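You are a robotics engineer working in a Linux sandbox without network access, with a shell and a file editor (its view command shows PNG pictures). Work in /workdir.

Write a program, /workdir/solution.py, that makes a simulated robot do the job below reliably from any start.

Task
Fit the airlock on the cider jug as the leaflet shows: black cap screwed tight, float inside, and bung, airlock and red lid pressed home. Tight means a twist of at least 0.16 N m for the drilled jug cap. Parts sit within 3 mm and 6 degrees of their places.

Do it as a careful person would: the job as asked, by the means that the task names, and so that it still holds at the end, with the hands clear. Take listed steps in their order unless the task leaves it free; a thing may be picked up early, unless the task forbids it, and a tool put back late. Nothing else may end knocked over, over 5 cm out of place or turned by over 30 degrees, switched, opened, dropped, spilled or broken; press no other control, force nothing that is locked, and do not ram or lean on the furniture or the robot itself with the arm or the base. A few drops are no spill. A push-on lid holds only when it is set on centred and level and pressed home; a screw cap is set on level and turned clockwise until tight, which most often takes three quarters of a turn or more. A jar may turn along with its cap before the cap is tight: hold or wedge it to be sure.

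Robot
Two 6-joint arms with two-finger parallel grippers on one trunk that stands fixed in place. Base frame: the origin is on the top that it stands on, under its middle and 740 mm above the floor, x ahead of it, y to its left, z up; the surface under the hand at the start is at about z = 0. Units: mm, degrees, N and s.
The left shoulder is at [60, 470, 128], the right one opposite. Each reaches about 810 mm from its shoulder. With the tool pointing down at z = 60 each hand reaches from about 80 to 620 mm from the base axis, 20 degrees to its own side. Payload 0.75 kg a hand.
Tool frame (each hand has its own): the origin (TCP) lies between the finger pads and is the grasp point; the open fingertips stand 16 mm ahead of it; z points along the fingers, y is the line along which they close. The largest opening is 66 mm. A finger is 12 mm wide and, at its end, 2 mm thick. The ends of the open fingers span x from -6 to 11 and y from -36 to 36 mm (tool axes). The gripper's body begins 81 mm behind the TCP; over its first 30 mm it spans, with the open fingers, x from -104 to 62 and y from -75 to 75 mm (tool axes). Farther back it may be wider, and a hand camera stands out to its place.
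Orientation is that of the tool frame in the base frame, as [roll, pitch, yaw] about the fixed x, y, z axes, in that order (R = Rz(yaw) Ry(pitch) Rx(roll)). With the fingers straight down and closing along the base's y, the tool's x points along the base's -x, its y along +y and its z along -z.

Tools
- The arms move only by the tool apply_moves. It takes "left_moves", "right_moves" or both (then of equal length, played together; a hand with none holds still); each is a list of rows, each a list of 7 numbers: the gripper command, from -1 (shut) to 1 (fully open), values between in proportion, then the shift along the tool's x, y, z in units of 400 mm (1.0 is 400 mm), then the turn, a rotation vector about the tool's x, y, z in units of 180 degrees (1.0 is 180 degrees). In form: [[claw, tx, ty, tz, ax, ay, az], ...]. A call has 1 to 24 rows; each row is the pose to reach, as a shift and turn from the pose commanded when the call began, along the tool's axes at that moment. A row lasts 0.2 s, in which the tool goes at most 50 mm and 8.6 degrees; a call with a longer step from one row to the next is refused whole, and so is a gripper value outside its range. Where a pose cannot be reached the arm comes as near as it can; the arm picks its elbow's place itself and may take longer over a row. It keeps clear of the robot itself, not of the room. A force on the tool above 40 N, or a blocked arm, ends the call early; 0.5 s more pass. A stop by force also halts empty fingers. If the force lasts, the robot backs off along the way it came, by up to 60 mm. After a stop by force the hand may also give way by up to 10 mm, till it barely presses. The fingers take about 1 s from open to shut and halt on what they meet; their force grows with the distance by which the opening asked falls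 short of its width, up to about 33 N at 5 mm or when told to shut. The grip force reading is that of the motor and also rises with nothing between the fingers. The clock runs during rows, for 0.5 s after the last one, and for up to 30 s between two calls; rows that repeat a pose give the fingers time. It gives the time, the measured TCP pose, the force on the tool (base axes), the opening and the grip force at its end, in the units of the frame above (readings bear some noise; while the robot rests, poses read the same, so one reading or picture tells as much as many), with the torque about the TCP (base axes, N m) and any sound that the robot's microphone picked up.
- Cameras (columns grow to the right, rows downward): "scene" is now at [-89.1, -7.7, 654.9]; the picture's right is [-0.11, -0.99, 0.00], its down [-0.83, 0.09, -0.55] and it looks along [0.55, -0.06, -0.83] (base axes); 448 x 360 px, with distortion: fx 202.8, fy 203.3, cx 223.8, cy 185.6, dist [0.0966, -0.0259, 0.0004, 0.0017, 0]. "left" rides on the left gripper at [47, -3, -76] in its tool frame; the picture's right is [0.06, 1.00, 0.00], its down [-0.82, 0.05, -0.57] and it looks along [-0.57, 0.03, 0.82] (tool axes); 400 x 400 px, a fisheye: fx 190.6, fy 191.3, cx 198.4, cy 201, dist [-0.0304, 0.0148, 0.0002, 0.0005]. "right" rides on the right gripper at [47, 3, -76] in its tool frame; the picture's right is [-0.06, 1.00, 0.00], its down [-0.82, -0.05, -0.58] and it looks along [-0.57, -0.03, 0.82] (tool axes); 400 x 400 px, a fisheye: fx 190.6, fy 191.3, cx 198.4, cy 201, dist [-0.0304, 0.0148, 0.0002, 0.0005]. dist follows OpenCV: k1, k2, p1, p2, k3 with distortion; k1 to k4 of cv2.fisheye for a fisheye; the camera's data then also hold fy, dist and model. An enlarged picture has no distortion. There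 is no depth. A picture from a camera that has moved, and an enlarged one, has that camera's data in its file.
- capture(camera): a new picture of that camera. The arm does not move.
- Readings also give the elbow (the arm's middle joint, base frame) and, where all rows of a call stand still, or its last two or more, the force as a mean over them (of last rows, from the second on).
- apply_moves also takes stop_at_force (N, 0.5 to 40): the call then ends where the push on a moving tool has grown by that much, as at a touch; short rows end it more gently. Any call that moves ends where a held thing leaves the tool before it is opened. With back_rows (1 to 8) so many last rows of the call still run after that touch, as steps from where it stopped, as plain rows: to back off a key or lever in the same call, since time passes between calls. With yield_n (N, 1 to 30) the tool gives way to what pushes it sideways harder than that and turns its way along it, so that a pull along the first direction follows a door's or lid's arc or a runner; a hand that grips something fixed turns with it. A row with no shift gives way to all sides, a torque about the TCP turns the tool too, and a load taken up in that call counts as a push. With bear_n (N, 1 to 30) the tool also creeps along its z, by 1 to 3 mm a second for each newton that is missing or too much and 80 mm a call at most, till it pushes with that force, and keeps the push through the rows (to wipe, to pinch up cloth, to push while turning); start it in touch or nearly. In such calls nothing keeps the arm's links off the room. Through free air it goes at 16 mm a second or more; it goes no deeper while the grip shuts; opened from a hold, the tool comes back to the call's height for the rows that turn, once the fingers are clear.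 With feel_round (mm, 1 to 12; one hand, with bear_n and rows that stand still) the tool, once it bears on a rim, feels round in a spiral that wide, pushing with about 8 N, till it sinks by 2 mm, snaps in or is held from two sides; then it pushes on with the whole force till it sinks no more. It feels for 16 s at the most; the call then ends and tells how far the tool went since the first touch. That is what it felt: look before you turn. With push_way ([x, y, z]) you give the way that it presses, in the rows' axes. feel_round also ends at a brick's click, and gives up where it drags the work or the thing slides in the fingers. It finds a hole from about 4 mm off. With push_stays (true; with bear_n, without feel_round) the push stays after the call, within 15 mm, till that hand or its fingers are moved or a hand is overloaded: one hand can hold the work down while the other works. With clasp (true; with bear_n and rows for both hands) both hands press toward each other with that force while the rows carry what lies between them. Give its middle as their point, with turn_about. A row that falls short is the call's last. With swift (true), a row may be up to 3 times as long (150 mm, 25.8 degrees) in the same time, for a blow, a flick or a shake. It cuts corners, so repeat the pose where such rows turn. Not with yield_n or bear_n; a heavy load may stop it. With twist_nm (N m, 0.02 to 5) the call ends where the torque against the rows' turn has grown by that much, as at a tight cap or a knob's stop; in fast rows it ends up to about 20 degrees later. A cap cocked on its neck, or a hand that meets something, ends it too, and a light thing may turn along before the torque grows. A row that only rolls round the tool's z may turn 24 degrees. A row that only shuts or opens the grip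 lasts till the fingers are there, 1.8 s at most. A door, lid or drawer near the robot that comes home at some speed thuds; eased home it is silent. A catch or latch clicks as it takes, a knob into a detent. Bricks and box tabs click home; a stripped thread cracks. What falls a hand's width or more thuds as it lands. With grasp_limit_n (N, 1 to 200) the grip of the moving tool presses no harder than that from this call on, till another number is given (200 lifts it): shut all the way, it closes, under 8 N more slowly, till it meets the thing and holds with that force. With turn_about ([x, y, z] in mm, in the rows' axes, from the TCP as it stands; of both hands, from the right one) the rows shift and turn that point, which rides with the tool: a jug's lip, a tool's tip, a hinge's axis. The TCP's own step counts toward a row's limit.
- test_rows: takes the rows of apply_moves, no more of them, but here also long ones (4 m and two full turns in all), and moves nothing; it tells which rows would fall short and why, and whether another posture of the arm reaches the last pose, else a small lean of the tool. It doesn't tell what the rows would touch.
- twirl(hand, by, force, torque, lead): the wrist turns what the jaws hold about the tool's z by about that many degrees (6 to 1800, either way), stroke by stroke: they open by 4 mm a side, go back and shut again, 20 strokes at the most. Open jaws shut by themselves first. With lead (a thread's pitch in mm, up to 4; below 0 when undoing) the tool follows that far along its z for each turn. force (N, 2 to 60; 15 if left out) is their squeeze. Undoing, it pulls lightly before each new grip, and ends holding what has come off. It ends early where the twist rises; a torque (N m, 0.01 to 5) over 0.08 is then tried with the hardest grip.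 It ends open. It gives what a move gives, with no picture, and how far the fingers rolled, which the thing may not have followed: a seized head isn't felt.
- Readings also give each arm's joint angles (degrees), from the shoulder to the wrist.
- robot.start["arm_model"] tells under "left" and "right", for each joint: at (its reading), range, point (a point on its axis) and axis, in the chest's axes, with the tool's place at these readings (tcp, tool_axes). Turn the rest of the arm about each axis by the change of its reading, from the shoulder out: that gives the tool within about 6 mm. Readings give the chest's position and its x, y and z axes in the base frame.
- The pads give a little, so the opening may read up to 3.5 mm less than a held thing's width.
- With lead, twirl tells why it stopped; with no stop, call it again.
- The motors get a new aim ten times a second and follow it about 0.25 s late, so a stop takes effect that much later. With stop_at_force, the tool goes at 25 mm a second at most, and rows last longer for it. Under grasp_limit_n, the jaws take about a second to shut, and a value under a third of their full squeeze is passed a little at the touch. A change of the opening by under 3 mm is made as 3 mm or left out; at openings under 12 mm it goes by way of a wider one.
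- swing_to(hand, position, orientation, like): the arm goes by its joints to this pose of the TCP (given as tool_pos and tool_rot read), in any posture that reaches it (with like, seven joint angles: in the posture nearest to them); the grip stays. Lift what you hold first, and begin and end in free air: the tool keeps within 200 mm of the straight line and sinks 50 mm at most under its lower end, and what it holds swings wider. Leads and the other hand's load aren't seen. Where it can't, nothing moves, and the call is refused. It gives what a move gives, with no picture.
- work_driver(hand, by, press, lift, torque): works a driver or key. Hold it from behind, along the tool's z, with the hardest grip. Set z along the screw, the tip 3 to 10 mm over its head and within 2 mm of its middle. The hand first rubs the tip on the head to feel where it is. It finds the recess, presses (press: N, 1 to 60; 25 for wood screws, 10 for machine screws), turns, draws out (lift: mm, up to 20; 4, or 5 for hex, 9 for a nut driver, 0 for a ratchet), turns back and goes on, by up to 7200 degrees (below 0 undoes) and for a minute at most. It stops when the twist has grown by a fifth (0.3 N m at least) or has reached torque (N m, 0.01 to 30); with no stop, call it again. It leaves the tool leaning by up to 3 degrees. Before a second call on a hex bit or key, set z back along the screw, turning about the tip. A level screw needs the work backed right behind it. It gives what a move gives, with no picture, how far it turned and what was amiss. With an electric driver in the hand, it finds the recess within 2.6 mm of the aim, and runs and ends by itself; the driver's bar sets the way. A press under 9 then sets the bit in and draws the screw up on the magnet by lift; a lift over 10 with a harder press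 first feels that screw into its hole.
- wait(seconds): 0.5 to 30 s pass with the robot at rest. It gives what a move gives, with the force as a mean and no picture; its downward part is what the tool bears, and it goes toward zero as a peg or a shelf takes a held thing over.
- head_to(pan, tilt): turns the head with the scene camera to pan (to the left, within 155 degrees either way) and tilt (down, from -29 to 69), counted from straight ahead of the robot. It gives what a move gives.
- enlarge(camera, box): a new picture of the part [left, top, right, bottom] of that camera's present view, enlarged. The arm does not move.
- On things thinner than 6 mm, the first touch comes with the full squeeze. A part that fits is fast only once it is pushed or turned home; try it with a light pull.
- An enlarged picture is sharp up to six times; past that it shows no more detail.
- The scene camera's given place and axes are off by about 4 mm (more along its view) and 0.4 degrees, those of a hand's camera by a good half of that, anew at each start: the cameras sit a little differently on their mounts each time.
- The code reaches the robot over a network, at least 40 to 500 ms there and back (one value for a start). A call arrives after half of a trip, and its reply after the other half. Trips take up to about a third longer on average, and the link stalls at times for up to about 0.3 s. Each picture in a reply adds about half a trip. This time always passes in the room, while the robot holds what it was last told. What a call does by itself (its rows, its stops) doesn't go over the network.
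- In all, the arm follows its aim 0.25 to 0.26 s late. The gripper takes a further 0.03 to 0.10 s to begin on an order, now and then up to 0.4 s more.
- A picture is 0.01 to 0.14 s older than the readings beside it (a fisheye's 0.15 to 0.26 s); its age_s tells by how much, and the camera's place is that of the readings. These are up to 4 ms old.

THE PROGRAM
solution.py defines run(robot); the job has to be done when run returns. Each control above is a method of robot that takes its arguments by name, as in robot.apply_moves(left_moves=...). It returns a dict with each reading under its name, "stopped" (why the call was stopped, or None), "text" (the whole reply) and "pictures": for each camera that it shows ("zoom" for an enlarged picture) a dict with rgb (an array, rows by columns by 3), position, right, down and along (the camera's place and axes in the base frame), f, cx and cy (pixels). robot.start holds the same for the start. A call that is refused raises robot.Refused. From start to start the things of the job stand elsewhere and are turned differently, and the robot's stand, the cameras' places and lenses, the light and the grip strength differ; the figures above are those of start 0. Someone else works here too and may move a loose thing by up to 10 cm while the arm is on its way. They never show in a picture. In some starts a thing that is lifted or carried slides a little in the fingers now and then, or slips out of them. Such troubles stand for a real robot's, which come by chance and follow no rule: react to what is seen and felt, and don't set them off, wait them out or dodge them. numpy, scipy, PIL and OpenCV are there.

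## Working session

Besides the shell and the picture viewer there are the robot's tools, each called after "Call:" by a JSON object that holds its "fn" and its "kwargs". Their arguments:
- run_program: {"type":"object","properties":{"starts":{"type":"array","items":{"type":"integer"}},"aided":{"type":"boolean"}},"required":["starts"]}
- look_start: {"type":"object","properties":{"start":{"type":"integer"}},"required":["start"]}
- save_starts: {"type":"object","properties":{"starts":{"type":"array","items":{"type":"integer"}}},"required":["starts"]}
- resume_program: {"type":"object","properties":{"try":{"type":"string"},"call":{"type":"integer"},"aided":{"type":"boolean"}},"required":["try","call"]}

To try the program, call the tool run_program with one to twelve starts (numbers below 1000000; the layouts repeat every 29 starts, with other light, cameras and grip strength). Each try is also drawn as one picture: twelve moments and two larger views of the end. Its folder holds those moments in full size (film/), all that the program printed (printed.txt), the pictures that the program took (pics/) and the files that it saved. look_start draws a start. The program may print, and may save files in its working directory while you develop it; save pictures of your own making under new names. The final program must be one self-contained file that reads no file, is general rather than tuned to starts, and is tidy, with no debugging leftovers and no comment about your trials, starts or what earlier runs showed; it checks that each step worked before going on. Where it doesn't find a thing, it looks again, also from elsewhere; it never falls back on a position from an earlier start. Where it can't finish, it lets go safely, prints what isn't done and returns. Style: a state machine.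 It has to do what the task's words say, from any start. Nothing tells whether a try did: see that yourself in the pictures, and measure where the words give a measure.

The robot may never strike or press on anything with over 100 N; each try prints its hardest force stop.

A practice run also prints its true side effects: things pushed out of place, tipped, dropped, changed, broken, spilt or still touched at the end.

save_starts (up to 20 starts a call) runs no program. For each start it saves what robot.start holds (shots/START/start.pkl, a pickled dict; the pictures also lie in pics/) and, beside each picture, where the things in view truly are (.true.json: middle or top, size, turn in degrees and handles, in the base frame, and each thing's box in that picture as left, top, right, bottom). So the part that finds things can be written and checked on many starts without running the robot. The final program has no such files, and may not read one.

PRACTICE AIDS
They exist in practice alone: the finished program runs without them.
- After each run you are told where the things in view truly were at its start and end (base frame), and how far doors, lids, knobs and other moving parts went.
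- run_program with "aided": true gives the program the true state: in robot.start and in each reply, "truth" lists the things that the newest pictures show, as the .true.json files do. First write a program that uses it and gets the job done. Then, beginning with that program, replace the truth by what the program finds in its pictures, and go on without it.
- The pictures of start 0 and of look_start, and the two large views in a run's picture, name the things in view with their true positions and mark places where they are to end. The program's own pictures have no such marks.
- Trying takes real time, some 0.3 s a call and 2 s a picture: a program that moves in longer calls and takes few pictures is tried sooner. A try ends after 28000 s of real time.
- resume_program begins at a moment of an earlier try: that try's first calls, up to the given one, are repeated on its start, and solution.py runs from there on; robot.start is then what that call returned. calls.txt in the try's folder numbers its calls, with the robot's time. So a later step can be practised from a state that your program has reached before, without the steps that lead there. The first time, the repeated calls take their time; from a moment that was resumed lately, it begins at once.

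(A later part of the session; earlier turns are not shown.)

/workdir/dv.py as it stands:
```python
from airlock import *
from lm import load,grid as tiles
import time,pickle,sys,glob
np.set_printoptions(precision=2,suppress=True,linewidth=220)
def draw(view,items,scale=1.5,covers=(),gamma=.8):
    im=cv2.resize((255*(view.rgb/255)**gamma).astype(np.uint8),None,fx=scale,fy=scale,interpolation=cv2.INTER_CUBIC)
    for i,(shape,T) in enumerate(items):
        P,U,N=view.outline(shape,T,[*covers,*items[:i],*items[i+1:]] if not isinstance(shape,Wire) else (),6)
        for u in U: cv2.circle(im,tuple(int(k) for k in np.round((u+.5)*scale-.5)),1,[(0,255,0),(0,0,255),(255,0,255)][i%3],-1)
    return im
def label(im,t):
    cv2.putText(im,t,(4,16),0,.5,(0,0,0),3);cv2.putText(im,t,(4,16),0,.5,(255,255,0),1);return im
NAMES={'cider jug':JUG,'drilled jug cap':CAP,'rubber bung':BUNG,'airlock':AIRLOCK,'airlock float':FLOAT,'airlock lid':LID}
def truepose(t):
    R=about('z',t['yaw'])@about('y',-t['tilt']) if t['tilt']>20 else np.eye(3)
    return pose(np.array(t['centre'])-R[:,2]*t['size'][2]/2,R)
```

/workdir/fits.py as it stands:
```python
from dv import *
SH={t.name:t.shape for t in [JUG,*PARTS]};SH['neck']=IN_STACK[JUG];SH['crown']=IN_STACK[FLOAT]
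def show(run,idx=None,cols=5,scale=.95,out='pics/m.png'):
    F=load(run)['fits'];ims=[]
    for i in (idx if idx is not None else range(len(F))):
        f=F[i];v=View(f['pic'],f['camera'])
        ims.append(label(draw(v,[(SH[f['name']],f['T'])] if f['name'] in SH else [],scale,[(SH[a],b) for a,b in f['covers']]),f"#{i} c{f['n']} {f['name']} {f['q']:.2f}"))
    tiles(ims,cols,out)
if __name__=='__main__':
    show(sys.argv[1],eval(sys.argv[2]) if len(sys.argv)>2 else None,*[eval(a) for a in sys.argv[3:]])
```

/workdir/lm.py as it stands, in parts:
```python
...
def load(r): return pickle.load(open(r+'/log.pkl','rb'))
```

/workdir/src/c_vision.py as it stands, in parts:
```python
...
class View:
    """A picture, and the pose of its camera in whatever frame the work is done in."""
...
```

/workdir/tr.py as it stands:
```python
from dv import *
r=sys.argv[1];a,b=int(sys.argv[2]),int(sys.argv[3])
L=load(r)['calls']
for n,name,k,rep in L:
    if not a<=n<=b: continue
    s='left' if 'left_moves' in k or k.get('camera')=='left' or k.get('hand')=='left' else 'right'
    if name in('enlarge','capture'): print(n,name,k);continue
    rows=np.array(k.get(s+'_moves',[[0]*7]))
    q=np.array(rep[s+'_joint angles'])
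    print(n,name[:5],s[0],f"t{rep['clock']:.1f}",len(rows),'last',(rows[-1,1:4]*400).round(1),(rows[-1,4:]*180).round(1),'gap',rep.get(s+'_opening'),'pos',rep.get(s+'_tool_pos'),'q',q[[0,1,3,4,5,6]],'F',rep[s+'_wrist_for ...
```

```bash
cd /workdir && cat > /tmp/fl.py <<'E'
import sys; sys.path.insert(0,'/workdir')
from fits import *
ims=[]
for r,idx in (('150',[3,5,7]),('151',[35,39,40,46]),('158',[27,28,29,35,36])):
    F=load('runs/019_start'+r)['fits']
    for i in idx:
        f=F[i];v=View(f['pic'],f['camera'])
        ims.append(label(draw(v,[(SH[f['name']],f['T']@np.diag([1,f['squash'],1,1]))],.85,[(SH[a],b) for a,b in f['covers']]),f"{r} #{i} c{f['n']} {f['name']} {f['q']:.2f}"))
tiles(ims,4,'pics/m.png')
E
python3 /tmp/fl.py; python3 tr.py runs/019_start158 228 280 | cut -c1-170; awk '/^> set_on    bung/,/^> press/' runs/019_start158/log.txt | cut -c1-150 | grep -v watch | head -40
```

```text
228 enlarge {'camera': 'left', 'box': [127, 105, 258, 236]}
229 apply l t351.6 3 last [-12.3   3.7 -23. ] [ 0.  -1.4 -0.4] gap 24.2 pos [370.5, 161.6, 291.3] q [44.8 -6.7 92.4  0.1 59.4  6.3] F [-0.3, -1.1, -4.7]
230 apply l t352.9 2 last [4.  3.2 3.5] [-0.6  0.3  0.3] gap 24.2 pos [372.2, 163.2, 291.2] q [44.5 -6.9 92.7 -0.1 58.9  6. ] F [5.0, -6.0, 3.6]
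231 enlarge {'camera': 'left', 'box': [141, 49, 253, 161]}
232 enlarge {'camera': 'left', 'box': [127, 105, 258, 236]}
233 apply l t356.2 3 last [14.8 -4.  14.4] [ 0.1  0.8 -0. ] gap 24.2 pos [370.1, 165.3, 271.2] q [44.8 -7.3 96.8 -0.7 55.9  6.6] F [7.7, -5.2, 3.0]
234 apply l t357.6 2 last [ 2.4 -0.3  0.3] [ 0.2  0.7 -0.2] gap 24.2 pos [368.2, 166.6, 269.3] q [44.8 -7.3 97.  -0.7 56.4  6.6] F [3.7, -2.2, 0.8]
235 apply l t359.1 2 last [-6.6  2.1  3.8] [-0.  -0.4 -0.3] gap 24.2 pos [369.2, 163.5, 271.5] q [44.6 -7.1 96.5  0.3 56.1  6.4] F [-5.9, 3.8, -4.2]
236 apply l t360.5 2 last [ 4.1 -1.4 -3.4] [-0.3 -0.2  0.6] gap 24.2 pos [370.8, 165.1, 270.8] q [44.7 -7.1 96.7 -0.5 55.8  6.6] F [6.7, -3.9, 3.9]
237 enlarge {'camera': 'left', 'box': [146, 80, 243, 177]}
238 apply l t362.6 2 last [ 3.1 -1.4 -0.3] [ 0.4  0.2 -0.2] gap 24.2 pos [367.2, 165.0, 268.9] q [44.9 -7.6 97.5 -0.2 55.5  6.7] F [5.9, -6.6, 3.2]
239 apply l t364.0 2 last [-0.5  5.2 -0.1] [-0.6 -0.  -0.1] gap 24.2 pos [367.6, 166.6, 268.6] q [44.7 -7.7 97.7 -0.3 55.5  6.4] F [4.3, -7.0, 2.7]
240 apply l t365.3 2 last [-3.1 -0.1  4.2] [-0.2  0.3  0.1] gap 24.2 pos [368.8, 166.2, 269.3] q [44.7 -7.3 97.  -0.3 56.1  6.4] F [-5.8, 4.4, -4.4]
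241 apply l t366.7 2 last [ 3.2 -3.  -3.3] [ 0.2 -0.4  0.3] gap 24.2 pos [369.5, 166.7, 269.0] q [44.7 -7.3 97.1 -0.8 56.   6.6] F [6.2, -4.4, 3.6]
242 apply l t368.0 2 last [ 1.7 -1.9  1.3] [ 0.6 -0.2 -0.4] gap 24.2 pos [368.0, 166.0, 266.4] q [44.8 -7.6 98.  -0.5 55.   6.7] F [7.2, -4.7, 2.9]
243 apply l t369.4 2 last [ 3.9  0.9 10.5] [-0.2  1.3  0.3] gap 24.2 pos [368.6, 165.4, 266.4] q [44.8 -7.6 98.2 -0.5 54.6  6.7] F [0.3, 0.3, 7.7]
244 apply l t370.8 2 last [2.8 0.8 1.2] [-0.1  0.7  0.1] gap 24.2 pos [368.6, 165.2, 266.4] q [44.8 -7.6 98.2 -0.5 54.5  6.5] F [-1.9, 0.0, 3.8]
245 apply l t372.1 2 last [1.7 1.3 1.1] [-0.3  0.4 -0.3] gap 24.2 pos [368.6, 165.3, 266.4] q [44.8 -7.6 98.2 -0.5 54.6  6.5] F [2.1, -1.4, 9.0]
246 apply l t373.5 2 last [-14.1  -1.1 -14.6] [ 0.1 -1.2 -0.1] gap 24.2 pos [368.3, 166.6, 272.7] q [44.8 -7.1 95.9 -0.8 57.6  6.9] F [-3.5, 4.7, -4.6]
247 enlarge {'camera': 'left', 'box': [129, 107, 257, 235]}
248 apply l t376.0 3 last [-13.2  -2.3 -21.4] [ 0.5 -2.4  0.5] gap 24.2 pos [369.1, 164.9, 289.6] q [44.8 -7.4 93.5 -0.5 58.9  6.8] F [1.2, -1.0, -4.4]
249 enlarge {'camera': 'left', 'box': [142, 55, 252, 165]}
250 enlarge {'camera': 'left', 'box': [127, 105, 258, 236]}
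251 apply l t379.3 3 last [19.1  2.1 28.3] [-0.3  2.5  0.2] gap 24.2 pos [368.9, 164.5, 269.8] q [44.9 -7.2 97.  -0.5 55.8  6.6] F [-0.6, -1.1, 2.9]
252 apply l t380.7 2 last [-5.6  2.3 -4.1] [-0.1 -0.6 -0.3] gap 24.2 pos [369.8, 164.3, 270.1] q [44.9 -6.9 96.4 -0.6 56.4  6.4] F [-4.9, 4.7, -4.2]
253 apply l t382.0 2 last [ 2.7  0.7 -3.9] [ 0.  -0.5 -0.7] gap 24.2 pos [369.9, 165.1, 270.0] q [44.7 -7.1 96.8 -0.5 55.9  6.5] F [5.7, -5.5, 3.0]
254 enlarge {'camera': 'left', 'box': [147, 83, 243, 179]}
255 apply l t384.1 2 last [1.6 1.2 1.3] [0.1 0.1 0.3] gap 24.2 pos [369.5, 165.7, 267.5] q [44.7 -7.2 97.4 -0.5 55.5  6.5] F [6.6, -6.2, 3.4]
256 apply l t385.5 2 last [-5.8  0.8 -4.4] [ 0.  -0.7 -0. ] gap 24.2 pos [370.6, 166.4, 271.0] q [44.4 -7.3 96.8 -0.1 56.1  6. ] F [-1.6, 0.4, -4.7]
257 apply l t386.9 2 last [ 5.5 -4.1  4.4] [0.1 0.5 0.3] gap 24.2 pos [370.6, 166.3, 269.7] q [44.6 -7.3 97.1 -0.7 55.6  6.5] F [5.9, -4.0, 3.2]
258 apply l t388.2 2 last [2.5 3.2 8. ] [-0.1  1.1 -0.4] gap 24.2 pos [369.1, 165.3, 266.4] q [44.6 -7.1 97.3 -0.2 55.7  6.4] F [-2.5, 0.5, -0.9]
259 apply l t389.6 2 last [-0.4  2.8 -4.3] [-0.4 -1.1  0.2] gap 24.2 pos [371.5, 166.8, 266.3] q [44.4 -7.5 98.1 -0.5 54.3  6.1] F [4.5, -5.4, 5.3]
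260 apply l t390.9 2 last [-2.6 -1.4  3.3] [ 0.2  0.5 -0.7] gap 24.2 pos [371.8, 166.9, 266.4] q [44.2 -7.2 97.7  0.  54.9  6.2] F [-5.3, 4.8, -2.3]
261 apply l t392.3 2 last [ 6.4 -3.7  4.6] [0.  0.8 0.7] gap 24.2 pos [371.7, 166.6, 266.2] q [44.5 -7.2 97.7 -0.7 54.9  6.7] F [2.0, -0.3, 7.9]
262 apply l t393.7 2 last [-11.4  -2.1 -13.2] [ 0.4 -0.7  0.2] gap 24.2 pos [370.7, 165.8, 274.6] q [44.5 -7.  95.8 -0.3 57.   6.6] F [-4.5, 4.9, -3.8]
263 enlarge {'camera': 'left', 'box': [129, 107, 257, 235]}
264 apply l t396.0 3 last [-11.8  -0.3 -20.1] [-0.2 -1.9  0.8] gap 24.2 pos [371.5, 166.0, 290.1] q [44.6 -7.1 93.1 -0.7 59.2  6.1] F [1.2, -0.3, -4.4]
265 enlarge {'camera': 'left', 'box': [138, 53, 248, 164]}
266 enlarge {'camera': 'left', 'box': [127, 105, 258, 236]}
267 apply l t399.3 3 last [16.2 -1.2 19.7] [ 0.3  0.5 -1.2] gap 24.2 pos [370.1, 163.7, 270.9] q [44.8 -7.4 97.3 -0.4 54.8  6.5] F [6.0, -5.9, 3.3]
268 apply l t400.6 2 last [4.2 5.4 8.8] [-0.8  1.7 -0.4] gap 24.2 pos [370.0, 164.6, 267.8] q [44.8 -7.2 97.3 -0.6 55.2  6.7] F [-0.6, 1.0, 0.9]
269 apply l t402.0 2 last [-3.7 -0.5 -7.9] [ 0.4 -1.4  0.2] gap 24.2 pos [370.7, 164.8, 268.0] q [44.8 -7.2 97.4 -0.7 55.   6.7] F [4.0, -3.2, -0.6]
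270 apply l t403.4 2 last [-1.4 -0.3 -1.4] [ 0.1 -0.4 -0.1] gap 24.2 pos [370.3, 163.6, 270.5] q [44.7 -7.4 97.4 -0.2 54.6  6.6] F [3.4, -5.4, 1.6]
271 enlarge {'camera': 'left', 'box': [149, 79, 247, 178]}
272 apply l t405.5 2 last [ 6.6 -4.4 11.1] [-0.2  1.6  0.5] gap 24.2 pos [369.9, 163.5, 266.3] q [45.  -7.2 97.9 -0.9 54.4  7.1] F [1.0, 1.2, 3.8]
273 apply l t406.8 2 last [-6.1 -1.3 -4.8] [ 0.3 -0.8 -0.2] gap 24.2 pos [370.2, 162.7, 267.8] q [45.1 -7.  97.3 -0.9 54.9  7.2] F [-1.1, 2.4, -1.4]
274 apply l t408.2 2 last [ 3.2  0.7 -3.2] [ 0.  -0.3  0.2] gap 24.2 pos [368.4, 161.7, 266.5] q [45.1 -7.1 97.6 -0.2 54.7  6.9] F [5.8, -7.1, 3.0]
275 apply l t409.5 2 last [-1.   2.2 -1.2] [-0.5 -0.4  0. ] gap 24.2 pos [369.6, 163.3, 267.9] q [45.1 -7.3 97.7 -0.9 54.5  6.9] F [5.3, -5.4, 1.7]
276 apply l t410.9 2 last [1.  1.3 1.8] [ 0.2  0.1 -0.8] gap 24.2 pos [369.7, 163.1, 266.9] q [45.1 -7.3 97.9 -0.8 54.3  6.9] F [5.5, -6.5, 2.9]
277 apply l t412.3 2 last [1.1 0.6 1.6] [-0.   0.  -0.2] gap 24.2 pos [369.7, 162.5, 266.1] q [45.  -7.4 98.1 -0.7 53.8  6.9] F [3.9, -5.6, 4.1]
278 apply l t413.6 2 last [1.4 1.1 1.3] [-0.1  0.2 -0. ] gap 24.2 pos [369.7, 162.9, 266.1] q [45.  -7.5 98.4 -0.7 53.5  7.5] F [6.3, -6.8, 4.1]
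279 apply l t415.0 2 last [4.2 1.8 8.3] [-0.5  1.6  0.6] gap 24.2 pos [369.7, 163.1, 266.2] q [45.  -7.6 98.5 -0.7 53.5  7.4] F [-1.1, -0.4, 5.0]
280 apply l t416.4 2 last [-12.3  -0.9 -11.7] [ 0.1 -0.8  0.4] gap 24.2 pos [371.5, 164.8, 271.1] q [44.8 -6.8 96.2 -1.  56.2  7. ] F [-5.1, 4.3, -3.6]
> set_on    bung l c192 t305 gap 18.0 F [ 5.3 -4.7  3.6] q [-45.  -7.  92.   0.  60.  -7.] off [ 1.7 -0.2 38.8]
   fit#17 c193 bung q=0.72 shift [ 0.1 -0.  -0.1] tilt [-0.1  0.   0. ]
   fit#18 c195 black cap q=0.91 shift [-0.1  0.1  0.3] tilt [-0.2  0.3 -0. ]
   fit#19 c196 bung q=0.78 shift [ 1.4 -1.1 -0.8] tilt [-0.7  0.1 -0. ]
   fit#20 c201 black cap q=0.89 shift [-0.2  0.2  0. ] tilt [-0.2  0.1 -0. ]
   fit#21 c211 bung q=0.77 shift [-1.5  1.1  0.8] tilt [ 0.8 -0.1 -0. ]
   fit#22 c213 black cap q=0.90 shift [ 0.4  0.  -0.2] tilt [-0.2  0.2 -0. ]
   fit#23 c214 bung q=0.71 shift [ 0.1 -0.1 -0. ] tilt [-0.1 -0.  -0. ]
   fit#24 c219 black cap q=0.89 shift [-0.1 -0.2  0.3] tilt [-0.1  0.2 -0. ]
   fit#25 c228 bung q=0.75 shift [-0.1  0.1  0.1] tilt [ 0.  -0.1 -0. ]
   fit#26 c231 black cap q=0.90 shift [-0.1 -0.1 -0.3] tilt [-0.1  0.1 -0. ]
   fit#27 c232 bung q=0.72 shift [ 1.4 -1.2 -0.8] tilt [-0.4  0.6 -0. ]
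   fit#28 c237 black cap q=0.89 shift [0.1 0.1 0.3] tilt [-0.1  0.2 -0. ]
   fit#29 c247 bung q=0.74 shift [-1.5  1.2  0.9] tilt [ 0.7 -0.4 -0. ]
   fit#30 c249 black cap q=0.93 shift [ 0.  -0.2 -0.2] tilt [-0.2  0.2 -0. ]
   fit#31 c250 bung q=0.74 shift [ 1.3 -1.1 -0.7] tilt [-0.7  0.5 -0. ]
   fit#32 c254 black cap q=0.90 shift [0.1 0.3 0.1] tilt [-0.1  0.1 -0. ]
   fit#33 c263 bung q=0.76 shift [-1.3  1.   0.7] tilt [ 0.7 -0.5 -0. ]
   fit#34 c265 black cap q=0.88 shift [-0.1 -0.1 -0. ] tilt [-0.1  0.1 -0. ]
   fit#35 c266 bung q=0.71 shift [ 0.1 -0.1 -0.1] tilt [-0.2 -0.  -0. ]
   fit#36 c271 black cap q=0.91 shift [ 0.1  0.1 -0. ] tilt [-0.1  0.1 -0. ]
   TROUBLE set_on c280: Trouble('the bung does not go in')
> back_off  bung l c280 t416 gap 24.2 F [-5.1  4.3 -3.6] q [-45.  -7.  96.   1.  56.  -7.] off [ 1.5  1.9 15.2]
> survey    bung l c282 t419 gap 24.2 F [-4.9  5.2 -5.1] q [-45.  -6.  91.   1.  62.  -7.] off [ 2.   2.5 42.9]
   map#2 jug (array([377., 161., 116.]), array([0., 0., 1.]))
   map#2 airlock (array([228.,  72.,  18.]), array([-0.5,  0.8,  0. ]))
   map#2 red lid (array([291., -99.,   6.]), array([0., 0., 1.]))
   map#2 float (array([198., -48.,  18.]), array([0., 0., 1.]))
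   map#2 block (array([ 205., -164.,    0.]), array([0., 0., 1.]))
> plan      bung l c290 t425 gap 24.2 F [4.1 0.6 4.6] q [ 29. -35.  95.   0. 105.  -1.] off [-157.7  406.1  108.4]
> carry     bung l c290 t425 gap 24.2 F [4.1 0.6 4.6] q [ 29. -35.  95.   0. 105.  -1.] off [-157.7  406.1  108.4]
   fit#37 c292 black cap q=0.86 shift [-3.  -1.9 -0.5] tilt [-0.2  0.1 -0. ]
> set_on    bung l c292 t436 gap 24.2 F [-4.   5.6 -4.4] q [-48.  -7.  91.   9.  62. -21.] off [ 1.9  4.4 40.8]
   fit#38 c293 bung q=0.71 shift [ 0. -0. -0.] tilt [0.1 0.1 0. ]
   fit#39 c295 black cap q=0.87 shift [-0.1  0.1  0.2] tilt [-0.1  0.1 -0. ]
   fit#40 c296 bung q=0.72 shift [-0.1  0.   0. ] tilt [ 0.   0.1 -0. ]
   fit#41 c301 black cap q=0.90 shift [ 0.3 -0.1  0.3] tilt [-0.1  0.1 -0. ]
> press     bung l c312 t462 gap 24.2 F [-3.5 -0.2 10.4] q [-48.  -7.  99.  10.  54. -23.] off [ 0.2 -0.5  1.5]
```

View /workdir/pics/m.png

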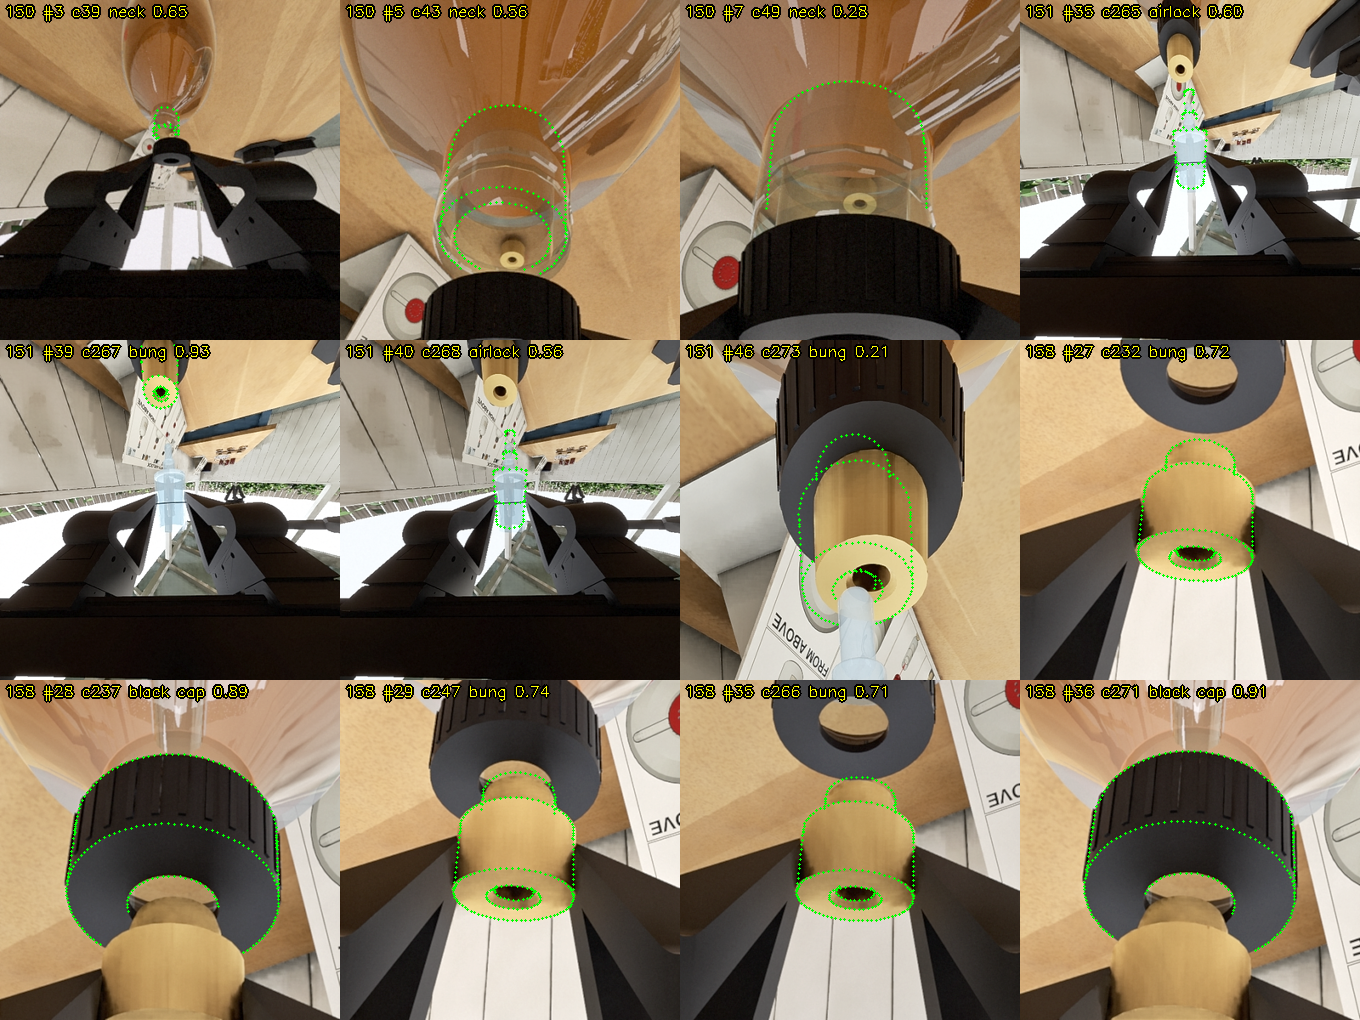

